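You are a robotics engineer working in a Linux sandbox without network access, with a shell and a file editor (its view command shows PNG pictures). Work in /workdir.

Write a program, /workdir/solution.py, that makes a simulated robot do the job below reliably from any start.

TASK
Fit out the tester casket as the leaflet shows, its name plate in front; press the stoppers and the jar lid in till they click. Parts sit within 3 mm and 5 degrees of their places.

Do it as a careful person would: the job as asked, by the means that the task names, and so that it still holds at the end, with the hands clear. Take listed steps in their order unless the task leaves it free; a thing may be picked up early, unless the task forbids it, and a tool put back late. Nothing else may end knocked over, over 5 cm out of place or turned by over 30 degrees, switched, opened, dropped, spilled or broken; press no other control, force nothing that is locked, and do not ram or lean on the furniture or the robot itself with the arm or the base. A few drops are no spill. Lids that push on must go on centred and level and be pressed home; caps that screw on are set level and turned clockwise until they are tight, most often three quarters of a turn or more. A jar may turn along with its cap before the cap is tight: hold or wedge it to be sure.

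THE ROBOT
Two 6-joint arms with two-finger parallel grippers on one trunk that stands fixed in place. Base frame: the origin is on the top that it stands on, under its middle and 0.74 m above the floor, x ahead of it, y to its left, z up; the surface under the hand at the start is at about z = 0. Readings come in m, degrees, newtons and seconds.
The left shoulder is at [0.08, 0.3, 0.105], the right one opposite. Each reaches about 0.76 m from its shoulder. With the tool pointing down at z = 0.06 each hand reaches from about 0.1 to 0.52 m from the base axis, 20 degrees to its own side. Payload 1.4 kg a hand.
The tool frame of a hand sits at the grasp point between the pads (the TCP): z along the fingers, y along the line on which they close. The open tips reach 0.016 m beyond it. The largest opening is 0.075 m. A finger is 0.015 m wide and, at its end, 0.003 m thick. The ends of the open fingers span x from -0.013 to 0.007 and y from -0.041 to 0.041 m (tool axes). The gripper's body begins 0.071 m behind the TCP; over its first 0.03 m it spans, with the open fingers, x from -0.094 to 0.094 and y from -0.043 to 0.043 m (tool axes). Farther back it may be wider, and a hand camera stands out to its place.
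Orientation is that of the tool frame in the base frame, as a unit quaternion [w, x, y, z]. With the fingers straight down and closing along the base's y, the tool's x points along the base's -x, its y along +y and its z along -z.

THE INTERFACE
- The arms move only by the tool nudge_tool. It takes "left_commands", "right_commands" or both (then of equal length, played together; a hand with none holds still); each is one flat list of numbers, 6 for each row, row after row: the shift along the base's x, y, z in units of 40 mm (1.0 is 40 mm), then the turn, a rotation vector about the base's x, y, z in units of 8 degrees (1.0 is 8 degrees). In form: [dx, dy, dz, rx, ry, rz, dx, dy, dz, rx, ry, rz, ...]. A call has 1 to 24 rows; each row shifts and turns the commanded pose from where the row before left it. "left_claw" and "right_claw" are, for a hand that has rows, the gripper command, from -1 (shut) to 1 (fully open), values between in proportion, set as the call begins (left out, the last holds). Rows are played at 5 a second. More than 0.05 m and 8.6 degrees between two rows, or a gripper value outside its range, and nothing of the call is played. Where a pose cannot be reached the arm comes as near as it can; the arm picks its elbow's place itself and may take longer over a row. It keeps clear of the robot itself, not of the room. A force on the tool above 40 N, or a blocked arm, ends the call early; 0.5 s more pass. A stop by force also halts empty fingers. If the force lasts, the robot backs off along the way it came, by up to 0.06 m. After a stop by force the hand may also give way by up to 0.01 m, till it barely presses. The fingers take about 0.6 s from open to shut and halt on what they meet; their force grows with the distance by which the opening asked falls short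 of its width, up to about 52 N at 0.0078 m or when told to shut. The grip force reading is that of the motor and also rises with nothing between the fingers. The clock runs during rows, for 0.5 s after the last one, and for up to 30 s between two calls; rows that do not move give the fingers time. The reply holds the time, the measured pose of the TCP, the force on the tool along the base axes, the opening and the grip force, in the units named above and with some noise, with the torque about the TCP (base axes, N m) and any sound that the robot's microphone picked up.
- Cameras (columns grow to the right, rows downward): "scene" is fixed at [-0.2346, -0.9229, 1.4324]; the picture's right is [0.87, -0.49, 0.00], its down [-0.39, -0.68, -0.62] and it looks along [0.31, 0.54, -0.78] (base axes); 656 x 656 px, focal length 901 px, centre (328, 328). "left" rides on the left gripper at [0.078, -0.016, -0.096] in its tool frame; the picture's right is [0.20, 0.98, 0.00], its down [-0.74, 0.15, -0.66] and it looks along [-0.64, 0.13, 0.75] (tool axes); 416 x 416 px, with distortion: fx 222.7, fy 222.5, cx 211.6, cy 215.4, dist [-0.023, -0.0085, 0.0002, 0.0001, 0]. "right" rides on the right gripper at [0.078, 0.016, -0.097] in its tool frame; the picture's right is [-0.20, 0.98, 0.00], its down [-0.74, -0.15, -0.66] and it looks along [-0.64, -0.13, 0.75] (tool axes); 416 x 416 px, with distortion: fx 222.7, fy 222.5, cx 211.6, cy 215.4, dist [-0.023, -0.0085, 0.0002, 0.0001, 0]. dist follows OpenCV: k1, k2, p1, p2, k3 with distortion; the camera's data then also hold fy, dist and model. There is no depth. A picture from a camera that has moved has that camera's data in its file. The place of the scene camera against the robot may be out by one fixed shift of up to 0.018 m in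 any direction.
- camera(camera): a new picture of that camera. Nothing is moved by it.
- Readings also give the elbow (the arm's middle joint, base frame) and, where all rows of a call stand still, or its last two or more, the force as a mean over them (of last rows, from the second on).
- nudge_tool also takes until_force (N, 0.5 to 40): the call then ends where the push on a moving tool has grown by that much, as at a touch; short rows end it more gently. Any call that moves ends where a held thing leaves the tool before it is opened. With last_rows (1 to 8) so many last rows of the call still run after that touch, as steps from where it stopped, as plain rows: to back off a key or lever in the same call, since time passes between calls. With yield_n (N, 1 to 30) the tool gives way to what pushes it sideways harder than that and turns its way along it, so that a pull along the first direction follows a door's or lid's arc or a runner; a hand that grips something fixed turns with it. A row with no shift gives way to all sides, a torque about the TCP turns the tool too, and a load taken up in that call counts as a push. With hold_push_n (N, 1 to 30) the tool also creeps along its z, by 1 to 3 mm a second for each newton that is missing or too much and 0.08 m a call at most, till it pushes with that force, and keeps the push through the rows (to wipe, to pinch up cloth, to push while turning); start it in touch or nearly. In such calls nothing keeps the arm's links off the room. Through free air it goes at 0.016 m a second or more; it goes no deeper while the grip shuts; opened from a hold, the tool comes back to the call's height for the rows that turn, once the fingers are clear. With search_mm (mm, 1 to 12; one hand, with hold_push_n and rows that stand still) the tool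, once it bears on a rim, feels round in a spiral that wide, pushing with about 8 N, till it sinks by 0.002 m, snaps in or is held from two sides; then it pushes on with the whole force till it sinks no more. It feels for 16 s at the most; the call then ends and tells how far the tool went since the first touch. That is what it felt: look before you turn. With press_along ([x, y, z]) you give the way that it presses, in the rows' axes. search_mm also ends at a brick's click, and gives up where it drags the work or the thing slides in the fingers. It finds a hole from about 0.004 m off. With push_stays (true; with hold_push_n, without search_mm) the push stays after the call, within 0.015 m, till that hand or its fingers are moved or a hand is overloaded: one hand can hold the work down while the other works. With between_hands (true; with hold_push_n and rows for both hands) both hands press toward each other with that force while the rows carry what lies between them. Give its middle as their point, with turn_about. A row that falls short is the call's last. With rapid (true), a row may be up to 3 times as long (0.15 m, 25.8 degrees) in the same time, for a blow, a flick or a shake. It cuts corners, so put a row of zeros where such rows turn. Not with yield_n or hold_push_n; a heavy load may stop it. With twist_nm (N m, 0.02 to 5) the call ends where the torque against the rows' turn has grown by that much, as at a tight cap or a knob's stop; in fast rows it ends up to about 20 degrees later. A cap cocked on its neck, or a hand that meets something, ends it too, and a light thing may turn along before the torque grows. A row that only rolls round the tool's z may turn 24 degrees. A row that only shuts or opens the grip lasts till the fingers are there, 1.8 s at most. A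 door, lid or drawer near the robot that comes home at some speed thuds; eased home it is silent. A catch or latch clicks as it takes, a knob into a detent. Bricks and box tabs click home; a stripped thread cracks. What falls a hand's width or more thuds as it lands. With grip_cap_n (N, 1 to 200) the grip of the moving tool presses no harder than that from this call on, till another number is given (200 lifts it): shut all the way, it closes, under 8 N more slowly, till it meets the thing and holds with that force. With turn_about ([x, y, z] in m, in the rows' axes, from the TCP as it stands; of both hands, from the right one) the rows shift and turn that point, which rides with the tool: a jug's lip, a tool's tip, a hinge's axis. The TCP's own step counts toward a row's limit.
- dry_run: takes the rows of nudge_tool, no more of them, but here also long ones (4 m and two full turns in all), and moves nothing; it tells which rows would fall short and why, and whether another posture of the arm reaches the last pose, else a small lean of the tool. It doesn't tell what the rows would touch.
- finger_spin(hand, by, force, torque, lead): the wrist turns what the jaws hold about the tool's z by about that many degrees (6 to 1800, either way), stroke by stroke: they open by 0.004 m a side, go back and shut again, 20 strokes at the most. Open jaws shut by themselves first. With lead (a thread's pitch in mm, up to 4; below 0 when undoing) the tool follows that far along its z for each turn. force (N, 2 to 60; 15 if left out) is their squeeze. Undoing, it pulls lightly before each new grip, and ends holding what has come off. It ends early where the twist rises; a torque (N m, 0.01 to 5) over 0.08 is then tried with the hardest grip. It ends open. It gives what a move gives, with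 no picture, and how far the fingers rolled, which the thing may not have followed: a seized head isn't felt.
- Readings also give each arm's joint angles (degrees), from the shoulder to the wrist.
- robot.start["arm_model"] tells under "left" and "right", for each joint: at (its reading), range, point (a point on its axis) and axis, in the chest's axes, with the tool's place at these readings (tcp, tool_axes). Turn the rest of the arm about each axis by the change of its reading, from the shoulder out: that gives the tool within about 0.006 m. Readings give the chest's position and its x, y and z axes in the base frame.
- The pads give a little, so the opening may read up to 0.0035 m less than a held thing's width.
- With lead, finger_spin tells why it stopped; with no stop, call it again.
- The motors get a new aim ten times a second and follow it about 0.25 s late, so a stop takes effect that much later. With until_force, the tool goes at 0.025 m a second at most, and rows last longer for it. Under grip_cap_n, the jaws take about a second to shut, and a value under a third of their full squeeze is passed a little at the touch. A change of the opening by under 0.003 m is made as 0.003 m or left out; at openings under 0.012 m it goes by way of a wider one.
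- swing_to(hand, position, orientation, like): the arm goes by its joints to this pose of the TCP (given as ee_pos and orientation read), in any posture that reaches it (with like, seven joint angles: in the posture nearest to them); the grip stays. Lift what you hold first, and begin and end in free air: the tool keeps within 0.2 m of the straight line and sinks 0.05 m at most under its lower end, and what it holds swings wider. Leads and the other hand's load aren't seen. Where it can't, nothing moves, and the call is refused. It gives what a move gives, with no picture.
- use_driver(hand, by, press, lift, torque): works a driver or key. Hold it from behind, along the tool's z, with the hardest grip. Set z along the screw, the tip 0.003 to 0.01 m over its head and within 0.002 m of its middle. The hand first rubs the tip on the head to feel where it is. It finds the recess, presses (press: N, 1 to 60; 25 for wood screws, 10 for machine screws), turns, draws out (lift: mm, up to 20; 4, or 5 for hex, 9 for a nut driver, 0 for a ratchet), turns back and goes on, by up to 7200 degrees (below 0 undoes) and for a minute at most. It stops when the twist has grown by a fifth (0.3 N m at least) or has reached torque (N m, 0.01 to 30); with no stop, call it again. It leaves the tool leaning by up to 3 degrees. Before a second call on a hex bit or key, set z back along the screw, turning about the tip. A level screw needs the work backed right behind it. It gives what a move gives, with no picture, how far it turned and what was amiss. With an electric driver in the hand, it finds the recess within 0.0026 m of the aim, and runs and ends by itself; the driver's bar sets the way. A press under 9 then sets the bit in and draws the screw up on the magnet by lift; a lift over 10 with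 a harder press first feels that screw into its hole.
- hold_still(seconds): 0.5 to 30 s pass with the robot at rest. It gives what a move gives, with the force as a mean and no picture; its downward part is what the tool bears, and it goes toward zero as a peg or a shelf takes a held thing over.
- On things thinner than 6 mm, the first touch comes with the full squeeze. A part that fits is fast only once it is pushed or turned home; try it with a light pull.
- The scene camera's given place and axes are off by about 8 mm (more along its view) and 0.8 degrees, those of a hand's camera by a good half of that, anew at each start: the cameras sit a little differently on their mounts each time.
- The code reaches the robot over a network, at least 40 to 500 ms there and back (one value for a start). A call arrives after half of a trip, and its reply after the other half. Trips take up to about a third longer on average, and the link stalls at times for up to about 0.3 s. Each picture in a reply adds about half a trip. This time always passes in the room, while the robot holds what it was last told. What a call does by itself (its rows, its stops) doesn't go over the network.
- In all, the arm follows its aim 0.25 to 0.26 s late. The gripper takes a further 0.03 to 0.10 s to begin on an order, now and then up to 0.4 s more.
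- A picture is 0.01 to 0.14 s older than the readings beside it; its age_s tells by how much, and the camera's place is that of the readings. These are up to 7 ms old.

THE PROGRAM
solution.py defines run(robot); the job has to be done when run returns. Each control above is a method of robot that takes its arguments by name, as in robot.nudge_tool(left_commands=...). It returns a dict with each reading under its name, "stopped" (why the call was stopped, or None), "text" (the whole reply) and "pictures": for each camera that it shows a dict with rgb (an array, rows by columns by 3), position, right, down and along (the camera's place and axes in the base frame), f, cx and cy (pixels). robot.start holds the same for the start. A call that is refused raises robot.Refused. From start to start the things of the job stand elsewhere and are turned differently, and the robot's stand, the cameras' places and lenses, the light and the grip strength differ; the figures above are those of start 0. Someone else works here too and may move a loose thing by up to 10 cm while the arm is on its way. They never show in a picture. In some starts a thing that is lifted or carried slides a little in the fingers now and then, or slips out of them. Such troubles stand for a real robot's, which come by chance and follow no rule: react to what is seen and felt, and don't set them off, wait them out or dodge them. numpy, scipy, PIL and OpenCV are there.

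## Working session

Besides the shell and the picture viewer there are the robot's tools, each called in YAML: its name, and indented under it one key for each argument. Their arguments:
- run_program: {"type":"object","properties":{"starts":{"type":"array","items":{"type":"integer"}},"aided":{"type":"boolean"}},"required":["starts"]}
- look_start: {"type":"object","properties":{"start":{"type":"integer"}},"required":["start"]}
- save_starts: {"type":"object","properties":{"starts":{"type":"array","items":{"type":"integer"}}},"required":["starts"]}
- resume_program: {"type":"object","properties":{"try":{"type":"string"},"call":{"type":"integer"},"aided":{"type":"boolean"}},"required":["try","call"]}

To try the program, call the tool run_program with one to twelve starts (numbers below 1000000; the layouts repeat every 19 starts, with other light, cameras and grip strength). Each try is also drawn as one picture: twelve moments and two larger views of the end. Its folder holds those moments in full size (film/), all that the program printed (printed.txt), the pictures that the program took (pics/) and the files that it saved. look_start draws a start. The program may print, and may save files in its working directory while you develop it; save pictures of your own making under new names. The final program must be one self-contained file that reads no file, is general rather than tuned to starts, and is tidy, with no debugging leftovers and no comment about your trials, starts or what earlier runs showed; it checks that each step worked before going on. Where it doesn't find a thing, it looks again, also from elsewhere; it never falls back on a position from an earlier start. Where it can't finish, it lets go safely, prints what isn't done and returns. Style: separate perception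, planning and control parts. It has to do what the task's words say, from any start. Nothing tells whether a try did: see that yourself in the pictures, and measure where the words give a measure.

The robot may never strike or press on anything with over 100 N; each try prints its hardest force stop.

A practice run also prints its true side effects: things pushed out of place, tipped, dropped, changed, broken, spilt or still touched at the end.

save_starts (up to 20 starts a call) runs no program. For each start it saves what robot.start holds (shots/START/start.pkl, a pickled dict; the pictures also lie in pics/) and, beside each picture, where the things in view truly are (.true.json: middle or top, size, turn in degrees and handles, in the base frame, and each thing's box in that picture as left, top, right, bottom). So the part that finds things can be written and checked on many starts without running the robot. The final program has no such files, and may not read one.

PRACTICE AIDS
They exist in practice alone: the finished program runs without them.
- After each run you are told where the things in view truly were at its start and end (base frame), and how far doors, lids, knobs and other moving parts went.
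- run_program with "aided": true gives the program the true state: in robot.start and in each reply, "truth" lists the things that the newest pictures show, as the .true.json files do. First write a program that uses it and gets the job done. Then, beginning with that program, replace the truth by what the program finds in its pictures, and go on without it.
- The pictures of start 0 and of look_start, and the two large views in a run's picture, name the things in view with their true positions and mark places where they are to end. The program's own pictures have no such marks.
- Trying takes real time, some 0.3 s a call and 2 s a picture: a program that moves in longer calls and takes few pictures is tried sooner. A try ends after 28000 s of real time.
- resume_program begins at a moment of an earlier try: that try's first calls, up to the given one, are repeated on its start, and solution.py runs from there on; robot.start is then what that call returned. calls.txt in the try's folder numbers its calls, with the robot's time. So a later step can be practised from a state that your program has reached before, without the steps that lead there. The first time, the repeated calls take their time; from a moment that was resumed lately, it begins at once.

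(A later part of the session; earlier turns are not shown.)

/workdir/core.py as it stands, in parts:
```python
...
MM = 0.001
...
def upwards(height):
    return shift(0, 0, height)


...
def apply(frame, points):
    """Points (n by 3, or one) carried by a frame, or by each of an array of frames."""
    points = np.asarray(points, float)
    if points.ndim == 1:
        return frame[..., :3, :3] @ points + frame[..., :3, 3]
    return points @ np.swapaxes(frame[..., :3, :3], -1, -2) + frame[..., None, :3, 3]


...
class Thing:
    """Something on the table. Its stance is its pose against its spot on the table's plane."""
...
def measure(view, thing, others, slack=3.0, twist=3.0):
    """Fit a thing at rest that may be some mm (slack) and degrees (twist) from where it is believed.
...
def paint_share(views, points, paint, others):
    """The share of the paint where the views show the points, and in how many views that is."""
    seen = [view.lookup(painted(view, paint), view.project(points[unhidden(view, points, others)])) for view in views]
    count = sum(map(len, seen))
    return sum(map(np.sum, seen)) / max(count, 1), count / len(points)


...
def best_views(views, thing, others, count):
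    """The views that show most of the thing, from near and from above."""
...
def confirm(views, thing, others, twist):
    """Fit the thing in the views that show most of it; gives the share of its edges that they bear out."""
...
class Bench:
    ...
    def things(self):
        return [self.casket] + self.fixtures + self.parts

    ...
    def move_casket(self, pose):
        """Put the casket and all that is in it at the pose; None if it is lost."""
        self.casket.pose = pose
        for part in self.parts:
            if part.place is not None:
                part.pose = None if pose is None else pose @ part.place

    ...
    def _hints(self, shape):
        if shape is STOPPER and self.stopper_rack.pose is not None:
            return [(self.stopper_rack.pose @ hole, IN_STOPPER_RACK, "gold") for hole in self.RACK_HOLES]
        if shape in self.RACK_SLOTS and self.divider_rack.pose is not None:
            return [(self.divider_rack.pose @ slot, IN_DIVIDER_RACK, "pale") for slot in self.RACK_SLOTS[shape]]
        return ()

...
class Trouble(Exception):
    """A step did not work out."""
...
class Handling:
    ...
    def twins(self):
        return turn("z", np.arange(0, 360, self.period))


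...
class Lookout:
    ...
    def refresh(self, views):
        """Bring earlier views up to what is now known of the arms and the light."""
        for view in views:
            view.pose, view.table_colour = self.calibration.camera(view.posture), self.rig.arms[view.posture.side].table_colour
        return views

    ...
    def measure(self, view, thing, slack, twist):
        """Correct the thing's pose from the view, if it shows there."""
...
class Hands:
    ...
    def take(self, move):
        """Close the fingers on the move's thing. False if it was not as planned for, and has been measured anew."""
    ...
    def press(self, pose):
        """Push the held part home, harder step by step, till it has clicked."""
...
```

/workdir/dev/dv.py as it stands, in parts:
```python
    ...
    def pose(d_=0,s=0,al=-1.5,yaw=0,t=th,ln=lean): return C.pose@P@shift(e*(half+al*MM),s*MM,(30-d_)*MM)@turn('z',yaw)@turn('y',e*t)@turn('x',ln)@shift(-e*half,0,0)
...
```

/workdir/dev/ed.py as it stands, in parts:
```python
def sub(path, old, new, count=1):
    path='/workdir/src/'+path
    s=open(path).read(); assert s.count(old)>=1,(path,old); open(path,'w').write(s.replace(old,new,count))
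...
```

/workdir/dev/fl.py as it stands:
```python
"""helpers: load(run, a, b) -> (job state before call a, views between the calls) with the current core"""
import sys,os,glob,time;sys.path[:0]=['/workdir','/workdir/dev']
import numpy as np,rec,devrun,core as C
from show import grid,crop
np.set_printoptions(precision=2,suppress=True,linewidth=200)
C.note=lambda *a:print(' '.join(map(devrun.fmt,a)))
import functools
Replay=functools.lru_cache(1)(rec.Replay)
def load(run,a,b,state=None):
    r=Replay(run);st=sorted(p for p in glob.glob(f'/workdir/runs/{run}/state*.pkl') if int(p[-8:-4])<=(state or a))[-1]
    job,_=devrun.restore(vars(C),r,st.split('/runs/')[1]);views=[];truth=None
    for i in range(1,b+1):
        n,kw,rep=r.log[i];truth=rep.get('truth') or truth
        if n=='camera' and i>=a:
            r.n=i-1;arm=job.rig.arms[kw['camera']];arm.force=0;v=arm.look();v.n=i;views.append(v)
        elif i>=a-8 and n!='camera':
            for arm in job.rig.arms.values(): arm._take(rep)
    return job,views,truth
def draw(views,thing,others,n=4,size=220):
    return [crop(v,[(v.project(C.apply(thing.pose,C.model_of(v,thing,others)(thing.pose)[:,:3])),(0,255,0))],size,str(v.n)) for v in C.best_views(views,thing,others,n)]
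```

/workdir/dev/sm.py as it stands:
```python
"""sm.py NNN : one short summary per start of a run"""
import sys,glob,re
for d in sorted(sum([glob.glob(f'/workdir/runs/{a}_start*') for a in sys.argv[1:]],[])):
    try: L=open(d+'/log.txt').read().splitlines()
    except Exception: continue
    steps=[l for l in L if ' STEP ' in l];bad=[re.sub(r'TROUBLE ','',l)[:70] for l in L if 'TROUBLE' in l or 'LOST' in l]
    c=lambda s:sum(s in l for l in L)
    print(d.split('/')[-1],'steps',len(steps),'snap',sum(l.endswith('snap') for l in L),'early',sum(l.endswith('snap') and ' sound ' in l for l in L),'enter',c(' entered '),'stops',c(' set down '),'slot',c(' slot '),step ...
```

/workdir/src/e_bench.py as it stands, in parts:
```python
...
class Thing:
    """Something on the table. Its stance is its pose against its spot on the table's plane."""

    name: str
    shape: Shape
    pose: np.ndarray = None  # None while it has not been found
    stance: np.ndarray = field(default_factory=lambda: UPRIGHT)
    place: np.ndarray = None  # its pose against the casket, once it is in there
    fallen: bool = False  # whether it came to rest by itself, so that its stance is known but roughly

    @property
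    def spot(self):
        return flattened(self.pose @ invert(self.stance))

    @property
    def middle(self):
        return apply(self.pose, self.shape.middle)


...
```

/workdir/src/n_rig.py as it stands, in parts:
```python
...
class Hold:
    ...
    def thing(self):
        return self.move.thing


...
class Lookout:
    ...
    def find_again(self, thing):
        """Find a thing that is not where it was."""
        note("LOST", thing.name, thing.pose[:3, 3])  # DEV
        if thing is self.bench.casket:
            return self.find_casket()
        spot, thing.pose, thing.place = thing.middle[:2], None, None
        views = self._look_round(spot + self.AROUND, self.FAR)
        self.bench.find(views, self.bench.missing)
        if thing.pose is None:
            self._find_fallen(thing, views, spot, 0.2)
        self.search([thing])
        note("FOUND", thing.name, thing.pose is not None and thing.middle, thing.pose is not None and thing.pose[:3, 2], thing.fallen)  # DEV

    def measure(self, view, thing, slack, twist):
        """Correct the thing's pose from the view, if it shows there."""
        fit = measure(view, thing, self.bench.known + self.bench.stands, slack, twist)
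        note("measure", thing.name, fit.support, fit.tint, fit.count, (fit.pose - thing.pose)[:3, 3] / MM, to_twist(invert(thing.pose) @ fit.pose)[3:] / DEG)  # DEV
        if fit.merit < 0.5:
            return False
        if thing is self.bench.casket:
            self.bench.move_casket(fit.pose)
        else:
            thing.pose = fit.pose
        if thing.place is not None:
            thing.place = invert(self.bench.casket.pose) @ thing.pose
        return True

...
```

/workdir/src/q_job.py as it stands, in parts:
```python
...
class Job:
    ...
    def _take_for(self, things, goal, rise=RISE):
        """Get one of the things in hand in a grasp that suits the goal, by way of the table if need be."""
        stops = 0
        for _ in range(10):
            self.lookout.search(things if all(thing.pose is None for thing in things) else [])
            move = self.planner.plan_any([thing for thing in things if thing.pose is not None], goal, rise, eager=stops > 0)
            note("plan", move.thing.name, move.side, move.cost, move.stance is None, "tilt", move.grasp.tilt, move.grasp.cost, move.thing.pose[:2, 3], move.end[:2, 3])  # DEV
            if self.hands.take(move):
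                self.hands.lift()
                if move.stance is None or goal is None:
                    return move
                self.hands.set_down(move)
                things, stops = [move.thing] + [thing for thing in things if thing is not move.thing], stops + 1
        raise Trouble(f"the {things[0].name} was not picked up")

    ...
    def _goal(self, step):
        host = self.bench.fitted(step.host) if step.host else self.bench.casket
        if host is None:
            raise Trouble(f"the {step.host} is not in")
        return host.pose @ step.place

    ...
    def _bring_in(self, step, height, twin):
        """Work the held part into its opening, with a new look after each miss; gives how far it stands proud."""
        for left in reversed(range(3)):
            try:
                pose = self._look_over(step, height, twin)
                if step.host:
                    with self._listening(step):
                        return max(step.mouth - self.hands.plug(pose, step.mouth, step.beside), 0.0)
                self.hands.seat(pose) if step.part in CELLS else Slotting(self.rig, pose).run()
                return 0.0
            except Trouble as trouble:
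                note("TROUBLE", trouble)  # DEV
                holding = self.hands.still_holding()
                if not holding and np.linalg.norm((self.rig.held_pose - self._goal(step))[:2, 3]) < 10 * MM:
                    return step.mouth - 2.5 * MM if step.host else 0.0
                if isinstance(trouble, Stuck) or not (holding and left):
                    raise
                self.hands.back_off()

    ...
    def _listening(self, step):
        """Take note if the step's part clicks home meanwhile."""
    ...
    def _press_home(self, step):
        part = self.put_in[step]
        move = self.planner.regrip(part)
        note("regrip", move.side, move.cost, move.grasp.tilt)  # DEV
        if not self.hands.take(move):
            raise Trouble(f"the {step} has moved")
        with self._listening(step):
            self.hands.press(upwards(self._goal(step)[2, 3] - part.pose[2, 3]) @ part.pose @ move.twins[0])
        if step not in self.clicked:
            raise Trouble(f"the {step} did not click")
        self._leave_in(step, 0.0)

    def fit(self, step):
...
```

```bash
cd /workdir && python3 - <<'EOF'
import sys;sys.path.insert(0,'dev')
from ed import sub,cut
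sub('e_bench.py','''so that its stance is known but roughly
''','''so that its stance is known but roughly
    doubted: bool = False  # whether it has to show plainly, after a mishap, before its pose is believed
''')
sub('n_rig.py','''        if fit.merit < 0.5:
            return False
        if thing is self.bench.casket:
            self.bench.move_casket(fit.pose)
        else:
            thing.pose = fit.pose
''','''        if fit.merit * (fit.tint if thing.doubted else 1) < 0.5:
            return False
        if thing is self.bench.casket:
            self.bench.move_casket(fit.pose)
        else:
            thing.pose, thing.doubted = fit.pose, False
''')
sub('n_rig.py','''        spot, thing.pose, thing.place = thing.middle[:2], None, None
''','''        spot, thing.pose, thing.place, thing.doubted = thing.middle[:2], None, None, False
''')
sub('q_job.py','''< 10 * MM:
                    return''','''< 10 * MM:
                    self.rig.hold.thing.doubted = True
                    return''')
sub('q_job.py','''        if not self.hands.take(move):
            raise Trouble(f"the {step} has moved")
        with self._listening(step):
            self.hands.press(upwards(self._goal(step)[2, 3] - part.pose[2, 3]) @ part.pose @ move.twins[0])
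        if step not in self.clicked:
            raise Trouble(f"the {step} did not click")
''','''        if self.hands.take(move):
            with self._listening(step):
                self.hands.press(upwards(self._goal(step)[2, 3] - part.pose[2, 3]) @ part.pose @ move.twins[0])
        if step not in self.clicked:
            part.doubted = part.place is not None
            raise Trouble(f"the {step} did not click home")
''')
EOF
python3 build.py
```

```text
(no output)
```

run_program:
  starts: [101,102,103,104,105,106,107,108,109,110]
  aided: true

```text
start 101: the program ran to its end; ended at 2575 s after 1236 calls; force stops 0; side effects: none; picture: runs/025_start101/film.png
truly, at the start (base frame, m): tester casket middle [0.378, -0.096, 0.021], turned -80.0 degrees; long divider middle [0.473, -0.359, 0.022], turned -85.0 degrees; short divider middle [0.421, -0.311, 0.022], turned -85.0 degrees; short divider middle [0.43, -0.415, 0.022], turned -85.0 degrees; short divider middle [0.378, -0.368, 0.022], turned -85.0 degrees; red decanter middle [0.124, -0.072, 0.032], turned -159.0 degrees; green decanter middle [0.184, -0.133, 0.032], turned -103.0 degrees; blue decanter middle [0.406, 0.206, 0.032], turned -22.0 degrees; purple decanter middle [0.369, 0.114, 0.032], turned 161.0 degrees; yellow decanter middle [0.284, 0.076, 0.032], turned 154.0 degrees; white decanter middle [0.396, 0.271, 0.032], turned -74.0 degrees; oudh jar middle [0.487, 0.199, 0.028], turned 86.0 degrees; copper funnel middle [0.591, 0.166, 0.028], turned -37.0 degrees; decanter stopper middle [0.258, -0.126, 0.009], turned -122.0 degrees; decanter stopper middle [0.18, -0.051, 0.009], turned -53.0 degrees; decanter stopper middle [0.239, -0.257,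 0.009], turned 73.0 degrees
truly, at the end (base frame, m): tester casket middle [0.205, -0.001, 0.021], turned -89.0 degrees; long divider middle [0.205, -0.002, 0.025], turned -89.0 degrees; short divider middle [0.205, 0.04, 0.025], turned 1.0 degrees; short divider middle [0.205, -0.002, 0.025], turned 1.0 degrees; short divider middle [0.206, -0.044, 0.025], turned 1.0 degrees; red decanter middle [0.225, 0.06, 0.042], turned 91.0 degrees; green decanter middle [0.225, 0.019, 0.042], turned -89.0 degrees; blue decanter middle [0.225, -0.021, 0.042], turned -89.0 degrees; purple decanter middle [0.184, 0.06, 0.042], turned 92.0 degrees; yellow decanter middle [0.184, 0.018, 0.042], turned -92.0 degrees; white decanter middle [0.185, -0.023, 0.042], turned 1.0 degrees; oudh jar middle [0.225, -0.063, 0.038], turned 57.0 degrees; copper funnel middle [0.184, -0.064, 0.038], turned -134.0 degrees; decanter stopper middle [0.225, 0.019, 0.079], turned 27.0 degrees; decanter stopper middle [0.225, -0.021, 0.079], turned -75.0 degrees; decanter stopper middle [0.184, 0.06, 0.079], turned 103.0 degrees
330 LOST jar [0.140 0.663 0.000]
395 FOUND jar [0.491 0.198 0.028] [0.0 0.0 1.0] False |T [0.487 0.199 0.028] 86 0
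calls 1236 t 2575 cpu 217

start 102: the program ran to its end; ended at 2032 s after 1072 calls; force stops 0; side effects: none; picture: runs/025_start102/film.png
truly, at the start (base frame, m): tester casket middle [0.34, -0.002, 0.021], turned -91.0 degrees; long divider middle [0.468, -0.289, 0.022], turned -95.0 degrees; short divider middle [0.424, -0.233, 0.022], turned -95.0 degrees; short divider middle [0.416, -0.337, 0.022], turned -95.0 degrees; short divider middle [0.372, -0.281, 0.022], turned -95.0 degrees; red decanter middle [0.197, -0.089, 0.032], turned 41.0 degrees; green decanter middle [0.232, -0.205, 0.032], turned 162.0 degrees; blue decanter middle [0.453, 0.003, 0.032], turned -175.0 degrees; purple decanter middle [0.385, 0.184, 0.032], turned 161.0 degrees; yellow decanter middle [0.282, 0.266, 0.032], turned 140.0 degrees; white decanter middle [0.494, 0.236, 0.032], turned 47.0 degrees; copper funnel middle [0.452, 0.38, 0.028], turned 117.0 degrees; decanter stopper middle [0.474, -0.126, 0.009], turned -86.0 degrees; decanter stopper middle [0.229, -0.032, 0.009], turned 133.0 degrees; decanter stopper middle [0.527, -0.356, 0.009], turned 84.0 degrees; decanter stopper middle [0.56, -0.291, 0.009], turned 148.0 degrees
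truly, at the end (base frame, m): tester casket middle [0.208, -0.002, 0.021], turned -90.0 degrees; long divider middle [0.207, -0.001, 0.025], turned 90.0 degrees; short divider middle [0.208, 0.041, 0.025], turned 180.0 degrees; short divider middle [0.208, -0.001, 0.025], turned 180.0 degrees; short divider middle [0.207, -0.044, 0.025], turned 179.0 degrees; red decanter middle [0.228, 0.061, 0.042], turned -179.0 degrees; green decanter middle [0.227, 0.021, 0.042], turned 180.0 degrees; blue decanter middle [0.227, -0.023, 0.042], turned -92.0 degrees; purple decanter middle [0.186, 0.062, 0.042], turned 90.0 degrees; yellow decanter middle [0.187, 0.021, 0.042], turned 90.0 degrees; white decanter middle [0.185, -0.022, 0.042], turned 0.0 degrees; oudh jar middle [0.227, -0.064, 0.038], turned -69.0 degrees; copper funnel middle [0.185, -0.064, 0.038], turned 59.0 degrees; decanter stopper middle [0.227, 0.021, 0.079], turned 60.0 degrees; decanter stopper middle [0.186, 0.062, 0.079], turned 105.0 degrees; decanter stopper middle [0.185, -0.022, 0.079], turned -75.0 degrees
calls 1072 t 2032 cpu 125

start 103: the program ran to its end; ended at 1893 s after 1094 calls; force stops 0; side effects: none; picture: runs/025_start103/film.png
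truly, at the start (base frame, m): tester casket middle [0.417, 0.043, 0.021], turned 75.0 degrees; long divider middle [0.477, -0.18, 0.022], turned -78.0 degrees; short divider middle [0.419, -0.139, 0.022], turned -78.0 degrees; short divider middle [0.441, -0.241, 0.022], turned -78.0 degrees; short divider middle [0.383, -0.2, 0.022], turned -78.0 degrees; red decanter middle [0.189, 0.338, 0.032], turned -12.0 degrees; green decanter middle [0.274, 0.048, 0.032], turned -153.0 degrees; blue decanter middle [0.31, 0.277, 0.032], turned -143.0 degrees; white decanter middle [0.38, 0.503, 0.032], turned -166.0 degrees; oudh jar middle [0.425, 0.312, 0.028], turned 38.0 degrees; copper funnel middle [0.585, 0.282, 0.028], turned 167.0 degrees; decanter stopper middle [0.19, -0.215, 0.009], turned 88.0 degrees; decanter stopper middle [0.247, -0.401, 0.009], turned -60.0 degrees; decanter stopper middle [0.214, 0.088, 0.009], turned -26.0 degrees; decanter stopper middle [0.239, -0.301, 0.009], turned 58.0 degrees; decanter stopper middle [0.212, -0.248, 0.009], turned -163.0 degrees
truly, at the end (base frame, m): tester casket middle [0.213, 0.001, 0.021], turned -90.0 degrees; long divider middle [0.213, 0.001, 0.025], turned 90.0 degrees; short divider middle [0.213, -0.041, 0.025], turned -180.0 degrees; short divider middle [0.212, 0.042, 0.025], turned 0.0 degrees; short divider middle [0.213, 0.001, 0.025], turned 0.0 degrees; red decanter middle [0.232, 0.064, 0.042], turned -179.0 degrees; green decanter middle [0.235, 0.021, 0.042], turned -90.0 degrees; blue decanter middle [0.233, -0.02, 0.042], turned 90.0 degrees; purple decanter middle [0.192, 0.063, 0.042], turned -2.0 degrees; yellow decanter middle [0.192, 0.021, 0.042], turned -90.0 degrees; white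 decanter middle [0.191, -0.02, 0.042], turned 90.0 degrees; oudh jar middle [0.234, -0.062, 0.038], turned -24.0 degrees; copper funnel middle [0.191, -0.061, 0.038], turned 31.0 degrees; decanter stopper middle [0.233, -0.02, 0.079], turned -61.0 degrees; decanter stopper middle [0.191, -0.02, 0.079], turned -43.0 degrees; decanter stopper middle [0.232, 0.064, 0.079], turned 107.0 degrees
173 TROUBLE the casket did not come to stand right
calls 1094 t 1893 cpu 134

start 104: the program ran to its end; ended at 2215 s after 1199 calls; force stops 0; side effects: none; picture: runs/025_start104/film.png
truly, at the start (base frame, m): tester casket middle [0.334, -0.026, 0.021], turned 3.0 degrees; long divider middle [0.473, -0.21, 0.022], turned -90.0 degrees; short divider middle [0.425, -0.158, 0.022], turned -90.0 degrees; short divider middle [0.425, -0.262, 0.022], turned -90.0 degrees; short divider middle [0.377, -0.21, 0.022], turned -90.0 degrees; red decanter middle [0.618, 0.376, 0.032], turned 97.0 degrees; green decanter middle [0.389, 0.183, 0.032], turned -61.0 degrees; blue decanter middle [0.155, 0.359, 0.032], turned -10.0 degrees; purple decanter middle [0.195, 0.213, 0.032], turned -14.0 degrees; yellow decanter middle [0.503, 0.277, 0.032], turned 171.0 degrees; white decanter middle [0.436, 0.442, 0.032], turned -167.0 degrees; oudh jar middle [0.314, 0.248, 0.028], turned -18.0 degrees; copper funnel middle [0.361, 0.089, 0.028], turned -20.0 degrees; decanter stopper middle [0.503, 0.016, 0.009], turned 86.0 degrees; decanter stopper middle [0.24, 0.103, 0.009], turned -36.0 degrees; decanter stopper middle [0.195, 0.047, 0.009], turned -28.0 degrees
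truly, at the end (base frame, m): tester casket middle [0.208, 0.012, 0.021], turned -91.0 degrees; long divider middle [0.208, 0.012, 0.025], turned 89.0 degrees; short divider middle [0.208, 0.054, 0.025], turned 180.0 degrees; short divider middle [0.208, 0.012, 0.025], turned 179.0 degrees; short divider middle [0.208, -0.03, 0.025], turned 179.0 degrees; red decanter middle [0.229, 0.076, 0.042], turned 179.0 degrees; green decanter middle [0.228, 0.033, 0.042], turned -90.0 degrees; blue decanter middle [0.227, -0.011, 0.042], turned 179.0 degrees; purple decanter middle [0.188, 0.076, 0.042], turned -91.0 degrees; yellow decanter middle [0.186, 0.033, 0.042], turned 90.0 degrees; white decanter middle [0.186, -0.008, 0.042], turned 89.0 degrees; oudh jar middle [0.229, -0.051, 0.038], turned -50.0 degrees; copper funnel middle [0.186, -0.049, 0.038], turned -69.0 degrees; decanter stopper middle [0.228, 0.033, 0.079], turned 19.0 degrees; decanter stopper middle [0.188, 0.076, 0.079], turned 153.0 degrees; decanter stopper middle [0.227, -0.011, 0.079], turned -91.0 degrees
476 LOST red decanter [0.403 0.190 0.018]
486 FOUND red decanter [0.402 0.174 0.032] [0.0 0.0 1.0] False |T [0.400 0.174 0.032] -9 0
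551 LOST yellow decanter [0.485 0.281 0.018]
calls 1199 t 2215 cpu 137

start 105: the program ran to its end; ended at 2214 s after 1093 calls; force stops 0; side effects: none; picture: runs/025_start105/film.png
truly, at the start (base frame, m): tester casket middle [0.355, -0.035, 0.021], turned -83.0 degrees; long divider middle [0.474, -0.301, 0.022], turned -75.0 degrees; short divider middle [0.414, -0.263, 0.022], turned -75.0 degrees; short divider middle [0.441, -0.363, 0.022], turned -75.0 degrees; short divider middle [0.381, -0.325, 0.022], turned -75.0 degrees; red decanter middle [0.507, -0.082, 0.032], turned 71.0 degrees; green decanter middle [0.411, 0.185, 0.032], turned -121.0 degrees; blue decanter middle [0.468, 0.078, 0.032], turned -174.0 degrees; purple decanter middle [0.091, 0.114, 0.032], turned -81.0 degrees; yellow decanter middle [0.334, 0.146, 0.032], turned 96.0 degrees; white decanter middle [0.489, -0.003, 0.032], turned 37.0 degrees; oudh jar middle [0.464, 0.395, 0.028], turned -93.0 degrees; copper funnel middle [0.533, 0.289, 0.028], turned 173.0 degrees; decanter stopper middle [0.24, -0.273, 0.009], turned 143.0 degrees; decanter stopper middle [0.291, -0.53, 0.009], turned 150.0 degrees; decanter stopper middle [0.548, -0.285, 0.009], turned -2.0 degrees
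truly, at the end (base frame, m): tester casket middle [0.208, -0.003, 0.021], turned -90.0 degrees; long divider middle [0.208, -0.004, 0.025], turned -90.0 degrees; short divider middle [0.208, -0.046, 0.025], turned 0.0 degrees; short divider middle [0.208, 0.038, 0.025], turned 0.0 degrees; short divider middle [0.208, -0.004, 0.025], turned 0.0 degrees; red decanter middle [0.228, 0.058, 0.042], turned -180.0 degrees; green decanter middle [0.228, 0.019, 0.042], turned -90.0 degrees; blue decanter middle [0.227, -0.025, 0.042], turned 90.0 degrees; purple decanter middle [0.187, 0.059, 0.042], turned -180.0 degrees; yellow decanter middle [0.186, 0.016, 0.042], turned -1.0 degrees; white decanter middle [0.187, -0.025, 0.042], turned -2.0 degrees; oudh jar middle [0.231, -0.067, 0.038], turned -31.0 degrees; copper funnel middle [0.186, -0.066, 0.038], turned 56.0 degrees; decanter stopper middle [0.186, 0.016, 0.079], turned 29.0 degrees; decanter stopper middle [0.187, -0.025, 0.079], turned -20.0 degrees; decanter stopper middle [0.228, 0.019, 0.079], turned 105.0 degrees
371 LOST red decanter [0.489 -0.075 0.018]
381 FOUND red decanter [0.506 -0.080 0.032] [0.0 0.0 1.0] False |T [0.507 -0.082 0.032] 71 0
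calls 1093 t 2214 cpu 157

start 106: the program ran to its end; ended at 2047 s after 1078 calls; force stops 0; side effects: none; picture: runs/025_start106/film.png
truly, at the start (base frame, m): tester casket middle [0.256, -0.05, 0.021], turned -149.0 degrees; long divider middle [0.467, -0.282, 0.022], turned -97.0 degrees; short divider middle [0.426, -0.224, 0.022], turned -97.0 degrees; short divider middle [0.413, -0.328, 0.022], turned -97.0 degrees; short divider middle [0.372, -0.27, 0.022], turned -97.0 degrees; red decanter middle [0.514, 0.281, 0.032], turned 135.0 degrees; green decanter middle [0.213, 0.364, 0.032], turned -45.0 degrees; blue decanter middle [0.064, 0.07, 0.032], turned -144.0 degrees; purple decanter middle [0.398, 0.195, 0.032], turned -78.0 degrees; yellow decanter middle [0.439, 0.373, 0.032], turned -33.0 degrees; white decanter middle [0.444, -0.001, 0.032], turned -106.0 degrees; oudh jar middle [0.204, 0.12, 0.028], turned 102.0 degrees; copper funnel middle [0.168, 0.253, 0.028], turned 8.0 degrees; decanter stopper middle [0.486, -0.438, 0.009], turned 159.0 degrees; decanter stopper middle [0.541, -0.368, 0.009], turned -112.0 degrees; decanter stopper middle [0.255, -0.476, 0.009], turned -179.0 degrees
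truly, at the end (base frame, m): tester casket middle [0.209, -0.012, 0.021], turned -90.0 degrees; long divider middle [0.208, -0.012, 0.025], turned 90.0 degrees; short divider middle [0.209, 0.03, 0.025], turned 180.0 degrees; short divider middle [0.208, -0.012, 0.025], turned 180.0 degrees; short divider middle [0.208, -0.054, 0.025], turned 180.0 degrees; red decanter middle [0.229, 0.052, 0.042], turned 90.0 degrees; green decanter middle [0.229, 0.01, 0.042], turned -90.0 degrees; blue decanter middle [0.228, -0.032, 0.042], turned -89.0 degrees; purple decanter middle [0.187, 0.051, 0.042], turned -90.0 degrees; yellow decanter middle [0.186, 0.01, 0.042], turned -90.0 degrees; white decanter middle [0.187, -0.034, 0.042], turned -91.0 degrees; oudh jar middle [0.228, -0.073, 0.038], turned 144.0 degrees; copper funnel middle [0.188, -0.073, 0.038], turned 21.0 degrees; decanter stopper middle [0.187, -0.034, 0.079], turned -107.0 degrees; decanter stopper middle [0.187, 0.051, 0.079], turned 119.0 degrees; decanter stopper middle [0.228, -0.032, 0.079], turned -106.0 degrees
160 TROUBLE the divider did not find its groove
calls 1078 t 2047 cpu 155

start 107: the program ran to its end; ended at 3343 s after 1785 calls; force stops 0; side effects: none; picture: runs/025_start107/film.png
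truly, at the start (base frame, m): tester casket middle [0.422, -0.003, 0.021], turned -141.0 degrees; long divider middle [0.455, -0.354, 0.022], turned -94.0 degrees; short divider middle [0.411, -0.299, 0.022], turned -94.0 degrees; short divider middle [0.403, -0.402, 0.022], turned -94.0 degrees; short divider middle [0.359, -0.347, 0.022], turned -94.0 degrees; red decanter middle [0.271, 0.018, 0.032], turned -28.0 degrees; green decanter middle [0.566, 0.183, 0.032], turned 126.0 degrees; blue decanter middle [0.182, 0.255, 0.032], turned 59.0 degrees; purple decanter middle [0.393, 0.289, 0.032], turned 92.0 degrees; yellow decanter middle [0.136, -0.008, 0.032], turned 1.0 degrees; white decanter middle [0.327, 0.138, 0.032], turned -81.0 degrees; oudh jar middle [0.199, -0.022, 0.028], turned -148.0 degrees; copper funnel middle [0.362, 0.198, 0.028], turned -80.0 degrees; decanter stopper middle [0.188, -0.348, 0.009], turned 140.0 degrees; decanter stopper middle [0.187, -0.243, 0.009], turned -43.0 degrees; decanter stopper middle [0.531, -0.421, 0.009], turned 137.0 degrees
truly, at the end (base frame, m): tester casket middle [0.211, -0.005, 0.021], turned -87.0 degrees; long divider middle [0.21, -0.005, 0.025], turned -87.0 degrees; short divider middle [0.21, -0.005, 0.025], turned -177.0 degrees; short divider middle [0.212, -0.047, 0.025], turned 2.0 degrees; short divider middle [0.209, 0.037, 0.025], turned 3.0 degrees; red decanter middle [0.228, 0.059, 0.042], turned -89.0 degrees; green decanter middle [0.23, 0.016, 0.042], turned 93.0 degrees; blue decanter middle [0.231, -0.024, 0.042], turned -88.0 degrees; purple decanter middle [0.186, 0.058, 0.042], turned 92.0 degrees; yellow decanter middle [0.188, 0.016, 0.042], turned 2.0 degrees;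 white decanter middle [0.191, -0.026, 0.042], turned -177.0 degrees; oudh jar middle [0.233, -0.066, 0.038], turned -176.0 degrees; copper funnel middle [0.192, -0.068, 0.038], turned -170.0 degrees; decanter stopper middle [0.191, -0.026, 0.079], turned -12.0 degrees; decanter stopper middle [0.186, 0.058, 0.079], turned 107.0 degrees; decanter stopper middle [0.231, -0.024, 0.079], turned -12.0 degrees
88 TROUBLE the left arm was stopped (stopped in row 7 (left hand): the held thing left the tool; the commanded
91 LOST red decanter [0.272 0.018 0.029]
103 FOUND red decanter [0.268 0.025 0.032] [0.0 0.0 1.0] False |T [0.270 0.023 0.032] -28 0
calls 1785 t 3343 cpu 192

start 108: the program ran to its end; ended at 2297 s after 1153 calls; force stops 0; side effects: none; picture: runs/025_start108/film.png
truly, at the start (base frame, m): tester casket middle [0.256, -0.136, 0.021], turned -30.0 degrees; long divider middle [0.432, -0.356, 0.022], turned -92.0 degrees; short divider middle [0.386, -0.302, 0.022], turned -92.0 degrees; short divider middle [0.382, -0.406, 0.022], turned -92.0 degrees; short divider middle [0.336, -0.352, 0.022], turned -92.0 degrees; red decanter middle [0.539, 0.269, 0.032], turned 110.0 degrees; green decanter middle [0.403, 0.032, 0.032], turned -42.0 degrees; blue decanter middle [0.161, 0.085, 0.032], turned 122.0 degrees; purple decanter middle [0.178, 0.153, 0.032], turned 110.0 degrees; yellow decanter middle [0.33, 0.045, 0.032], turned 37.0 degrees; white decanter middle [0.275, 0.137, 0.032], turned -98.0 degrees; oudh jar middle [0.523, 0.169, 0.028], turned 49.0 degrees; copper funnel middle [0.338, 0.219, 0.028], turned -3.0 degrees; decanter stopper middle [0.175, -0.319, 0.009], turned -21.0 degrees; decanter stopper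 middle [0.492, -0.36, 0.009], turned -56.0 degrees; decanter stopper middle [0.233, -0.518, 0.009], turned -174.0 degrees
truly, at the end (base frame, m): tester casket middle [0.208, 0.002, 0.021], turned -90.0 degrees; long divider middle [0.208, 0.002, 0.025], turned -90.0 degrees; short divider middle [0.208, 0.044, 0.025], turned -180.0 degrees; short divider middle [0.208, -0.04, 0.025], turned 0.0 degrees; short divider middle [0.208, 0.002, 0.025], turned 0.0 degrees; red decanter middle [0.229, 0.064, 0.042], turned 0.0 degrees; green decanter middle [0.229, 0.023, 0.042], turned -94.0 degrees; blue decanter middle [0.23, -0.018, 0.042], turned -2.0 degrees; purple decanter middle [0.186, 0.065, 0.042], turned 0.0 degrees; yellow decanter middle [0.187, 0.023, 0.042], turned 0.0 degrees; white decanter middle [0.186, -0.02, 0.042], turned 180.0 degrees; oudh jar middle [0.229, -0.059, 0.038], turned 76.0 degrees; copper funnel middle [0.187, -0.061, 0.038], turned -68.0 degrees; decanter stopper middle [0.187, 0.023, 0.079], turned 34.0 degrees; decanter stopper middle [0.229, 0.023, 0.079], turned 91.0 degrees; decanter stopper middle [0.23, -0.018, 0.079], turned -46.0 degrees
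186 TROUBLE the divider strayed from its groove
399 TROUBLE the left arm was stopped (stopped in row 5 (left hand): the held thing left the tool; the commande
402 LOST green decanter [0.403 0.032 0.024]
calls 1153 t 2297 cpu 135

start 109: the program ran to its end; ended at 704 s after 332 calls; force stops 0; side effects: none; picture: runs/025_start109/film.png
truly, at the start (base frame, m): tester casket middle [0.3, 0.1, 0.021], turned -90.0 degrees; long divider middle [0.426, -0.184, 0.022], turned -88.0 degrees; short divider middle [0.376, -0.134, 0.022], turned -88.0 degrees; short divider middle [0.38, -0.238, 0.022], turned -88.0 degrees; short divider middle [0.33, -0.187, 0.022], turned -88.0 degrees; red decanter middle [0.239, 0.237, 0.032], turned -42.0 degrees; green decanter middle [0.493, 0.524, 0.032], turned -112.0 degrees; blue decanter middle [0.318, 0.549, 0.032], turned 119.0 degrees; purple decanter middle [0.431, 0.04, 0.032], turned -93.0 degrees; yellow decanter middle [0.236, 0.359, 0.032], turned -147.0 degrees; white decanter middle [0.123, 0.151, 0.032], turned 113.0 degrees; oudh jar middle [0.421, 0.149, 0.028], turned -142.0 degrees; copper funnel middle [0.158, 0.394, 0.028], turned -127.0 degrees; decanter stopper middle [0.183, -0.151, 0.009], turned 160.0 degrees; decanter stopper middle [0.136, -0.004, 0.009], turned 92.0 degrees; decanter stopper middle [0.223, 0.144, 0.009], turned 121.0 degrees
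truly, at the end (base frame, m): tester casket middle [0.217, 0.06, 0.021], turned -90.0 degrees; long divider middle [0.217, 0.06, 0.025], turned -90.0 degrees; short divider middle [0.217, 0.102, 0.025], turned 179.0 degrees; short divider middle [0.217, 0.06, 0.025], turned 179.0 degrees; short divider middle [0.33, -0.187, 0.022], turned -88.0 degrees; red decanter middle [0.239, 0.237, 0.032], turned -42.0 degrees; green decanter middle [0.493, 0.524, 0.032], turned -112.0 degrees; blue decanter middle [0.318, 0.549, 0.032], turned 119.0 degrees; purple decanter middle [0.431, 0.04, 0.032], turned -93.0 degrees; yellow decanter middle [0.236, 0.359, 0.032], turned -147.0 degrees; white decanter middle [0.123, 0.151, 0.032], turned 113.0 degrees; oudh jar middle [0.421, 0.149, 0.028], turned -142.0 degrees; copper funnel middle [0.158, 0.394, 0.028], turned -127.0 degrees; decanter stopper middle [0.183, -0.151, 0.009], turned 160.0 degrees; decanter stopper middle [0.136, -0.004, 0.009], turned 92.0 degrees; decanter stopper middle [0.115, 0.073, 0.009], turned -111.0 degrees
Stopped: no way to carry the short divider. Not done: short divider, funnel, jar, blue decanter, green decanter, red decanter, white decanter, yellow decanter, purple decanter, stopper of the white decanter, stopper of the yellow decanter, stopper of the purple decanter, stopper of the blue decanter, stopper of the green decanter, stopper of the red decanter, lid of the jar.
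259 TROUBLE the divider did not go down
317 TROUBLE no way to carry the short divider
319 TROUBLE no way to carry the short divider
calls 332 t 704 cpu 95

start 110: the program ran to its end; ended at 1919 s after 1103 calls; force stops 0; side effects: none; picture: runs/025_start110/film.png
truly, at the start (base frame, m): tester casket middle [0.322, -0.029, 0.021], turned 178.0 degrees; long divider middle [0.426, -0.223, 0.022], turned -95.0 degrees; short divider middle [0.383, -0.167, 0.022], turned -95.0 degrees; short divider middle [0.374, -0.271, 0.022], turned -95.0 degrees; short divider middle [0.331, -0.215, 0.022], turned -95.0 degrees; red decanter middle [0.236, 0.395, 0.032], turned 99.0 degrees; green decanter middle [0.423, 0.28, 0.032], turned -54.0 degrees; blue decanter middle [0.343, 0.287, 0.032], turned 16.0 degrees; purple decanter middle [0.078, 0.05, 0.032], turned 49.0 degrees; yellow decanter middle [0.325, 0.145, 0.032], turned -136.0 degrees; white decanter middle [0.433, 0.172, 0.032], turned -156.0 degrees; oudh jar middle [0.442, 0.086, 0.028], turned -171.0 degrees; copper funnel middle [0.48, 0.389, 0.028], turned 105.0 degrees; decanter stopper middle [0.159, 0.05, 0.009], turned -29.0 degrees; decanter stopper middle [0.156, -0.354, 0.009], turned -174.0 degrees; decanter stopper middle [0.285, -0.449, 0.009], turned 73.0 degrees
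truly, at the end (base frame, m): tester casket middle [0.213, -0.002, 0.021], turned -91.0 degrees; long divider middle [0.213, -0.001, 0.025], turned -91.0 degrees; short divider middle [0.213, -0.002, 0.025], turned 179.0 degrees; short divider middle [0.214, 0.041, 0.025], turned 179.0 degrees; red decanter middle [0.234, 0.062, 0.042], turned -1.0 degrees; green decanter middle [0.236, 0.02, 0.042], turned 179.0 degrees; blue decanter middle [0.232, -0.022, 0.042], turned -91.0 degrees; purple decanter middle [0.192, 0.063, 0.042], turned 179.0 degrees; yellow decanter middle [0.193, 0.019, 0.042], turned 180.0 degrees; white decanter middle [0.192, -0.023, 0.042], turned 179.0 degrees; decanter stopper middle [0.193, 0.019, 0.079], turned -1.0 degrees; decanter stopper middle [0.232, -0.021, 0.079], turned -75.0 degrees; decanter stopper middle [0.234, 0.062, 0.079], turned 39.0 degrees; decanter stopper middle [0.236, 0.02, 0.079], turned 104.0 degrees; decanter stopper middle [0.192, 0.063, 0.079], turned 104.0 degrees; decanter stopper middle [0.192, -0.023, 0.079], turned -131.0 degrees
266 TROUBLE the divider strayed from its groove
401 LOST red decanter [0.236 0.397 0.000]
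409 FOUND red decanter [0.302 0.373 0.032] [0.0 0.0 1.0] False |T [0.304 0.372 0.032] 103 0
calls 1103 t 1919 cpu 145
```

```bash
cd /workdir; python3 dev/sm.py 025
```

```text
025_start101 steps 21 snap 7 early 0 enter 20 stops 8 slot 34 t 2557 cpu 215) | 330 LOST jar [0.140 0.663 0.000]
025_start102 steps 21 snap 7 early 0 enter 15 stops 7 slot 28 t 2021 cpu 124) | 
025_start103 steps 22 snap 7 early 0 enter 16 stops 6 slot 38 t 1879 cpu 133) | 173 the casket did not come to stand right
025_start104 steps 21 snap 7 early 0 enter 18 stops 9 slot 30 t 2204 cpu 136) | 476 LOST red decanter [0.403 0.190 0.018]; 551 LOST yellow decanter [0.485 0.281 0.018]
025_start105 steps 21 snap 7 early 0 enter 18 stops 6 slot 32 t 2202 cpu 156) | 371 LOST red decanter [0.489 -0.075 0.018]
025_start106 steps 21 snap 7 early 0 enter 15 stops 6 slot 48 t 2036 cpu 154) | 160 the divider did not find its groove
025_start107 steps 26 snap 7 early 0 enter 77 stops 13 slot 28 t 3332 cpu 190) | 88 the left arm was stopped (stopped in row 7 (left hand): the held th; 91 LOST red decanter [0.272 0.018 0.029]; 330 LOST funnel [0.364 0.197 0.000]; 482 the green decanter did not go in; 495 the green decanter did not reach the floor; 595 the red decanter did not go in; 648 the red decanter did not go in; 701 the red decanter did not go in; 701 the red decanter did not go in; 782 the red decanter did not go in; 835 the red decanter did not go in; 888 the red decanter did not go in; 888 the red decanter did not go in; 910 LOST green decanter [0.228 0.020 0.010]; 947 the left arm was stopped (
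025_start108 steps 22 snap 7 early 0 enter 15 stops 8 slot 46 t 2282 cpu 133) | 186 the divider strayed from its groove; 399 the left arm was stopped (stopped in row 5 (left hand): the held t; 402 LOST green decanter [0.403 0.032 0.024]
025_start109 steps 16 snap 0 early 0 enter 0 stops 2 slot 35 t 696 cpu 95) | 259 the divider did not go down; 317 no way to carry the short divider; 319 no way to carry the short divider; 321 no way to carry the short divider; 322 no way to carry the short divider; 323 no way to carry the short divider; 324 no way to carry the short divider; 325 no way to carry the short divider; 326 no way to carry the short divider; 327 no way to carry the short divider; 328 no way to carry the short divider; 329 no way to carry the short divider; 330 no way to carry the short divider
025_start110 steps 22 snap 7 early 0 enter 15 stops 6 slot 35 t 1903 cpu 143) | 266 the divider strayed from its groove; 401 LOST red decanter [0.236 0.397 0.000]; 538 LOST stopper [0.277 -0.404 0.009]; 784 no clear way for the right arm
```

```bash
cd /workdir && sed -n '/^25[0-9] \|^2[6-9][0-9] \|^3[0-2][0-9] /p' runs/025_start109/log.txt | grep -v " slot " | cut -c1-150 | head -50; grep " find \| rack" runs/025_start109/log.txt | grep -i "divider\|rack" | head -20
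```

```text
259 TROUBLE the divider did not go down
264 grip short divider 0.88 0.50 24 [-0.2 -0.3 0.0 0.2 -0.0 0.0]
264 measure casket 0.87 0.50 357 [-0.223 0.539 -0.246] [-0.058 0.038 -0.108] |T [0.217 0.060 0.021] -90 0
281 measure casket 0.85 0.50 339 [0.147 0.213 0.691] [0.124 0.024 -0.024] |T [0.217 0.060 0.021] -90 0
281 measure short divider 0.98 0.97 65 [-0.231 -0.356 -0.051] [-0.036 0.185 -0.580]
281 in short divider [-0.229 -0.357 -0.050]
281 STEP short divider (t 618 cpu 94)
281 plan short divider right 1.35 True tilt 15.00 0.00 [0.376 -0.134] [0.217 0.103]
284 measure short divider 0.69 0.97 88 [1.6 0.8 0.9] [-0.007 0.002 0.284]
289 measure short divider 0.88 0.95 59 [-0.228 0.371 -0.582] [0.010 -0.036 -0.325]
295 took short divider [0.5 1.0 0.1 -0.2 0.1 0.1]
296 width 3.00
301 grip short divider 0.89 0.50 19 [0.4 -0.1 0.0 0.0 -0.0 0.2]
301 measure casket 0.87 0.50 358 [0.3 -1.0 -0.7] [-0.037 -0.090 0.079] |T [0.217 0.060 0.021] -90 0
317 measure casket 0.85 0.50 336 [0.207 0.383 0.500] [-0.020 -0.052 -0.184] |T [0.217 0.060 0.021] -90 0
317 measure short divider 1.00 0.96 60 [-0.627 -0.206 -0.100] [0.103 0.100 -0.663]
317 in short divider [-0.626 -0.210 -0.099]
317 STEP short divider (t 680 cpu 95)
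317 TROUBLE no way to carry the short divider
319 STEP short divider (t 684 cpu 95)
319 TROUBLE no way to carry the short divider
321 STEP short divider (t 687 cpu 95)
321 TROUBLE no way to carry the short divider
322 STEP short divider (t 688 cpu 95)
322 TROUBLE no way to carry the short divider
323 STEP short divider (t 689 cpu 95)
323 TROUBLE no way to carry the short divider
324 STEP short divider (t 690 cpu 95)
324 TROUBLE no way to carry the short divider
325 STEP short divider (t 691 cpu 95)
325 TROUBLE no way to carry the short divider
326 STEP short divider (t 692 cpu 95)
326 TROUBLE no way to carry the short divider
327 STEP short divider (t 693 cpu 95)
327 TROUBLE no way to carry the short divider
328 STEP short divider (t 694 cpu 95)
328 TROUBLE no way to carry the short divider
329 STEP short divider (t 696 cpu 95)
329 TROUBLE no way to carry the short divider
70 find divider rack [0.393 -0.184] 92.58 0.79 0.68
70 find divider rack [0.335 -0.237] 4.00 0.46 0.41
70 find divider rack [0.337 -0.144] 0.57 0.43 0.52
70 rack [0.6 0.9]
70 find stopper rack [0.251 -0.181] 90.17 0.76 0.92
70 find short divider [0.376 -0.134] -88.40 0.45 0.86
108 find long divider [0.427 -0.184] -88.44 0.45 0.95
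```

```bash
cd /workdir && grep " find \| rack\|STEP\|LOST\|FOUND" runs/025_start109/log.txt | cut -c1-100 | head -60; cat > /tmp/t.py <<'EOF'
from fl import *
job,views,truth=load('025_start109',317,317)
for t in job.bench.things: print(t.name, None if t.pose is None else (t.middle*1000).round(), t.place is not None, end=' | ')
EOF
PYTHONPATH=dev python3 /tmp/t.py
```

```text
70 find leaflet [0.500 0.148] 3.02 0.42 0.99
70 find divider rack [0.393 -0.184] 92.58 0.79 0.68
70 find divider rack [0.335 -0.237] 4.00 0.46 0.41
70 find divider rack [0.337 -0.144] 0.57 0.43 0.52
70 rack [0.6 0.9]
70 find stopper rack [0.251 -0.181] 90.17 0.76 0.92
70 find short divider [0.376 -0.134] -88.40 0.45 0.86
70 find red decanter [0.240 0.236] 48.68 0.48 0.68
70 find green decanter [0.491 0.523] -19.84 0.84 0.78
70 find green decanter [0.491 0.525] 40.00 0.42 0.43
70 find blue decanter [0.317 0.550] 26.71 0.79 0.91
70 find purple decanter [0.428 0.040] -1.20 0.74 0.82
70 find purple decanter [0.434 0.040] 173.73 0.49 0.61
70 find yellow decanter [0.235 0.358] -51.28 0.68 0.83
70 find yellow decanter [0.251 0.366] 30.00 0.43 0.42
70 find white decanter [0.123 0.151] 22.96 0.71 0.88
70 find white decanter [0.405 0.426] -18.24 0.56 0.40
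70 find white decanter [0.719 -0.537] 0.00 0.53 0.03
70 find white decanter [0.719 -0.066] 0.00 0.51 0.21
70 find white decanter [0.719 -0.564] -90.00 0.59 0.19
70 find white decanter [0.719 -0.546] 90.00 0.58 0.20
70 find white decanter [0.719 -0.630] 90.00 0.56 0.01
70 find white decanter [0.719 -0.084] -90.00 0.49 0.31
70 find jar [0.420 0.150] -0.00 0.83 0.61
70 find jar [0.428 -0.630] 0.00 0.70 0.29
70 find jar [0.482 -0.630] 0.00 0.64 0.27
70 find jar [0.266 -0.630] 0.00 0.57 0.34
70 find funnel [0.156 0.393] 0.00 0.88 0.88
70 find lid [0.402 0.418] 0.00 0.93 0.83
70 find stopper [0.181 -0.151] 159.96 0.84 0.76
70 find stopper [0.242 -0.357] 113.11 0.78 0.82
70 find stopper [0.481 -0.163] 123.67 0.77 0.75
70 find stopper [0.133 -0.110] 28.36 0.75 0.84
70 find stopper [0.223 0.143] 119.71 0.71 0.71
70 find stopper [0.136 -0.005] 92.11 0.69 0.87
70 find stopper [0.179 -0.150] -21.97 0.48 0.56
70 find stopper [0.138 -0.107] -136.83 0.46 0.49
70 find stopper [0.225 0.145] -42.59 0.44 0.52
70 find stopper [0.227 -0.336] -45.00 0.44 0.34
70 find stopper [0.467 -0.144] -45.00 0.43 0.35
70 find stopper [0.125 0.018] -45.00 0.42 0.18
70 find stopper [0.139 -0.007] -126.38 0.41 0.60
108 find long divider [0.427 -0.184] -88.44 0.45 0.95
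121 STEP casket (t 298 cpu 76)
192 STEP long divider (t 455 cpu 88)
224 STEP short divider (t 513 cpu 89)
281 STEP short divider (t 618 cpu 94)
317 STEP short divider (t 680 cpu 95)
319 STEP short divider (t 684 cpu 95)
321 STEP short divider (t 687 cpu 95)
322 STEP short divider (t 688 cpu 95)
323 STEP short divider (t 689 cpu 95)
324 STEP short divider (t 690 cpu 95)
325 STEP short divider (t 691 cpu 95)
326 STEP short divider (t 692 cpu 95)
327 STEP short divider (t 693 cpu 95)
328 STEP short divider (t 694 cpu 95)
329 STEP short divider (t 696 cpu 95)
330 STEP short divider (t 696 cpu 95)Traceback (most recent call last):
  File "/tmp/t.py", line 1, in <module>
    from fl import *
  File "/workdir/dev/fl.py", line 3, in <module>
    import numpy as np,rec,devrun,core as C
  File "/workdir/dev/rec.py", line 1, in <module>
    import pickle,cv2,numpy as np,time
ModuleNotFoundError: No module named 'cv2'
```

```bash
cd /workdir && cat > /tmp/t.py <<'EOF'
import sys;sys.path.insert(0,'/workdir/dev')
from fl import *
import cv2
job,views,truth=load('025_start109',1,72,121)
b=job.bench
for t in b.things[:7]: print(t.name, None if t.pose is None else (t.middle*1000).round(), t.place is not None, end=' | ')
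print()
views=[v for v in views if v.n>3]
job.lookout.refresh(views)
print([a.table_colour for a in job.rig.arms.values()])
oth=[t for t in b.known if 'divider' not in t.name or 'rack' in t.name]+b.stands
tiles=[]
for sh in (C.LONG_DIVIDER,C.SHORT_DIVIDER):
  for spot,st,paint in b._hints(sh):
    g=C.Thing('d',sh,spot@st,st)
    sc=C.paint_share(views,C.apply(spot@st,sh.middle[None]+.007*C.UP),paint,oth)
    print(g.middle,sc,C.confirm(views,g,oth,2.0),[ (v.n,round(C.measure(v,g,oth,2,2).support,2),round(C.measure(v,g,oth,2,2).tint,2)) for v in C.best_views(views,g,oth,3)])
    tiles+=draw(views,g,oth,3,260)
cv2.imwrite('v/a.png',np.vstack([np.hstack(tiles[i:i+4]) for i in (0,4,8)])[...,::-1])
EOF
rm -f v/a.png; python3 /tmp/t.py; sed -n 1,30p dev/show.py | grep -n "def crop" -A8
```

```text
casket [299. 101.  20.] False | leaflet [580. 152. 135.] False | divider rack [ 393. -184.    9.] False | stopper rack [ 251. -181.   10.] False | long divider [ 427. -184.   22.] False | short divider [ 381. -240.   22.] False | short divider [ 376. -134.   22.] False | 
[array([156.16, 144.77, 119.25], dtype=float32), array([152.38, 141.8 , 119.05], dtype=float32)]
[ 0.44 -0.18  0.02] (np.float32(0.28963467), 7.0) 0.954767092021994 [(5, np.float64(0.95), np.float32(0.9)), (57, np.float64(0.96), np.float32(0.85)), (62, np.float64(0.91), np.float32(0.87))]
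[ 0.39 -0.13  0.02] (np.float32(0.27465627), 10.0) 0.9030303030303031 [(57, np.float64(0.95), np.float32(0.97)), (5, np.float64(0.97), np.float32(0.97)), (68, np.float64(0.59), np.float32(0.71))]
[ 0.4  -0.24  0.02] (np.float32(0.29528373), 7.0) 0.9859481915933529 [(62, np.float64(0.98), np.float32(0.97)), (60, np.float64(0.99), np.float32(0.97)), (37, np.float64(0.8), np.float32(0.97))]
[ 0.34 -0.19  0.02] (np.float32(0.16763908), 9.0) 0.7906004140786749 [(68, np.float64(0.56), np.float32(0.97)), (70, np.float64(0.65), np.float32(0.97)), (60, np.float64(0.7), np.float32(0.95))]
23:def crop(view,layers,size=380,text='',k=None):
24-    P=np.vstack([p for p,c in layers if len(p)] or [np.array([[0,0],[415,345]])]);c=(P.min(0)+P.max(0))/2;k=k or max(np.ptp(P,axis=0).max()/2+12,30);k=min(k,208)
25-    c=np.clip(c,k,416-k);S=size/(2*k);A=np.array([[-S,0,S*(c[0]+k)],[0,-S,S*(c[1]+k)]])
26-    im=cv2.warpAffine(np.ascontiguousarray(view.rgb),A,(size,size),flags=cv2.INTER_CUBIC)
27-    for p,col in layers:
28-        for q in p@A[:,:2].T+A[:,2]: cv2.circle(im,(int(q[0]*16),int(q[1]*16)),16,col,-1,cv2.LINE_AA,4)
29-    cv2.putText(im,text,(3,13),0,.45,(0,0,255),1);return im
30-def grid(ims,n=3,path='/workdir/v/a.png'):
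```

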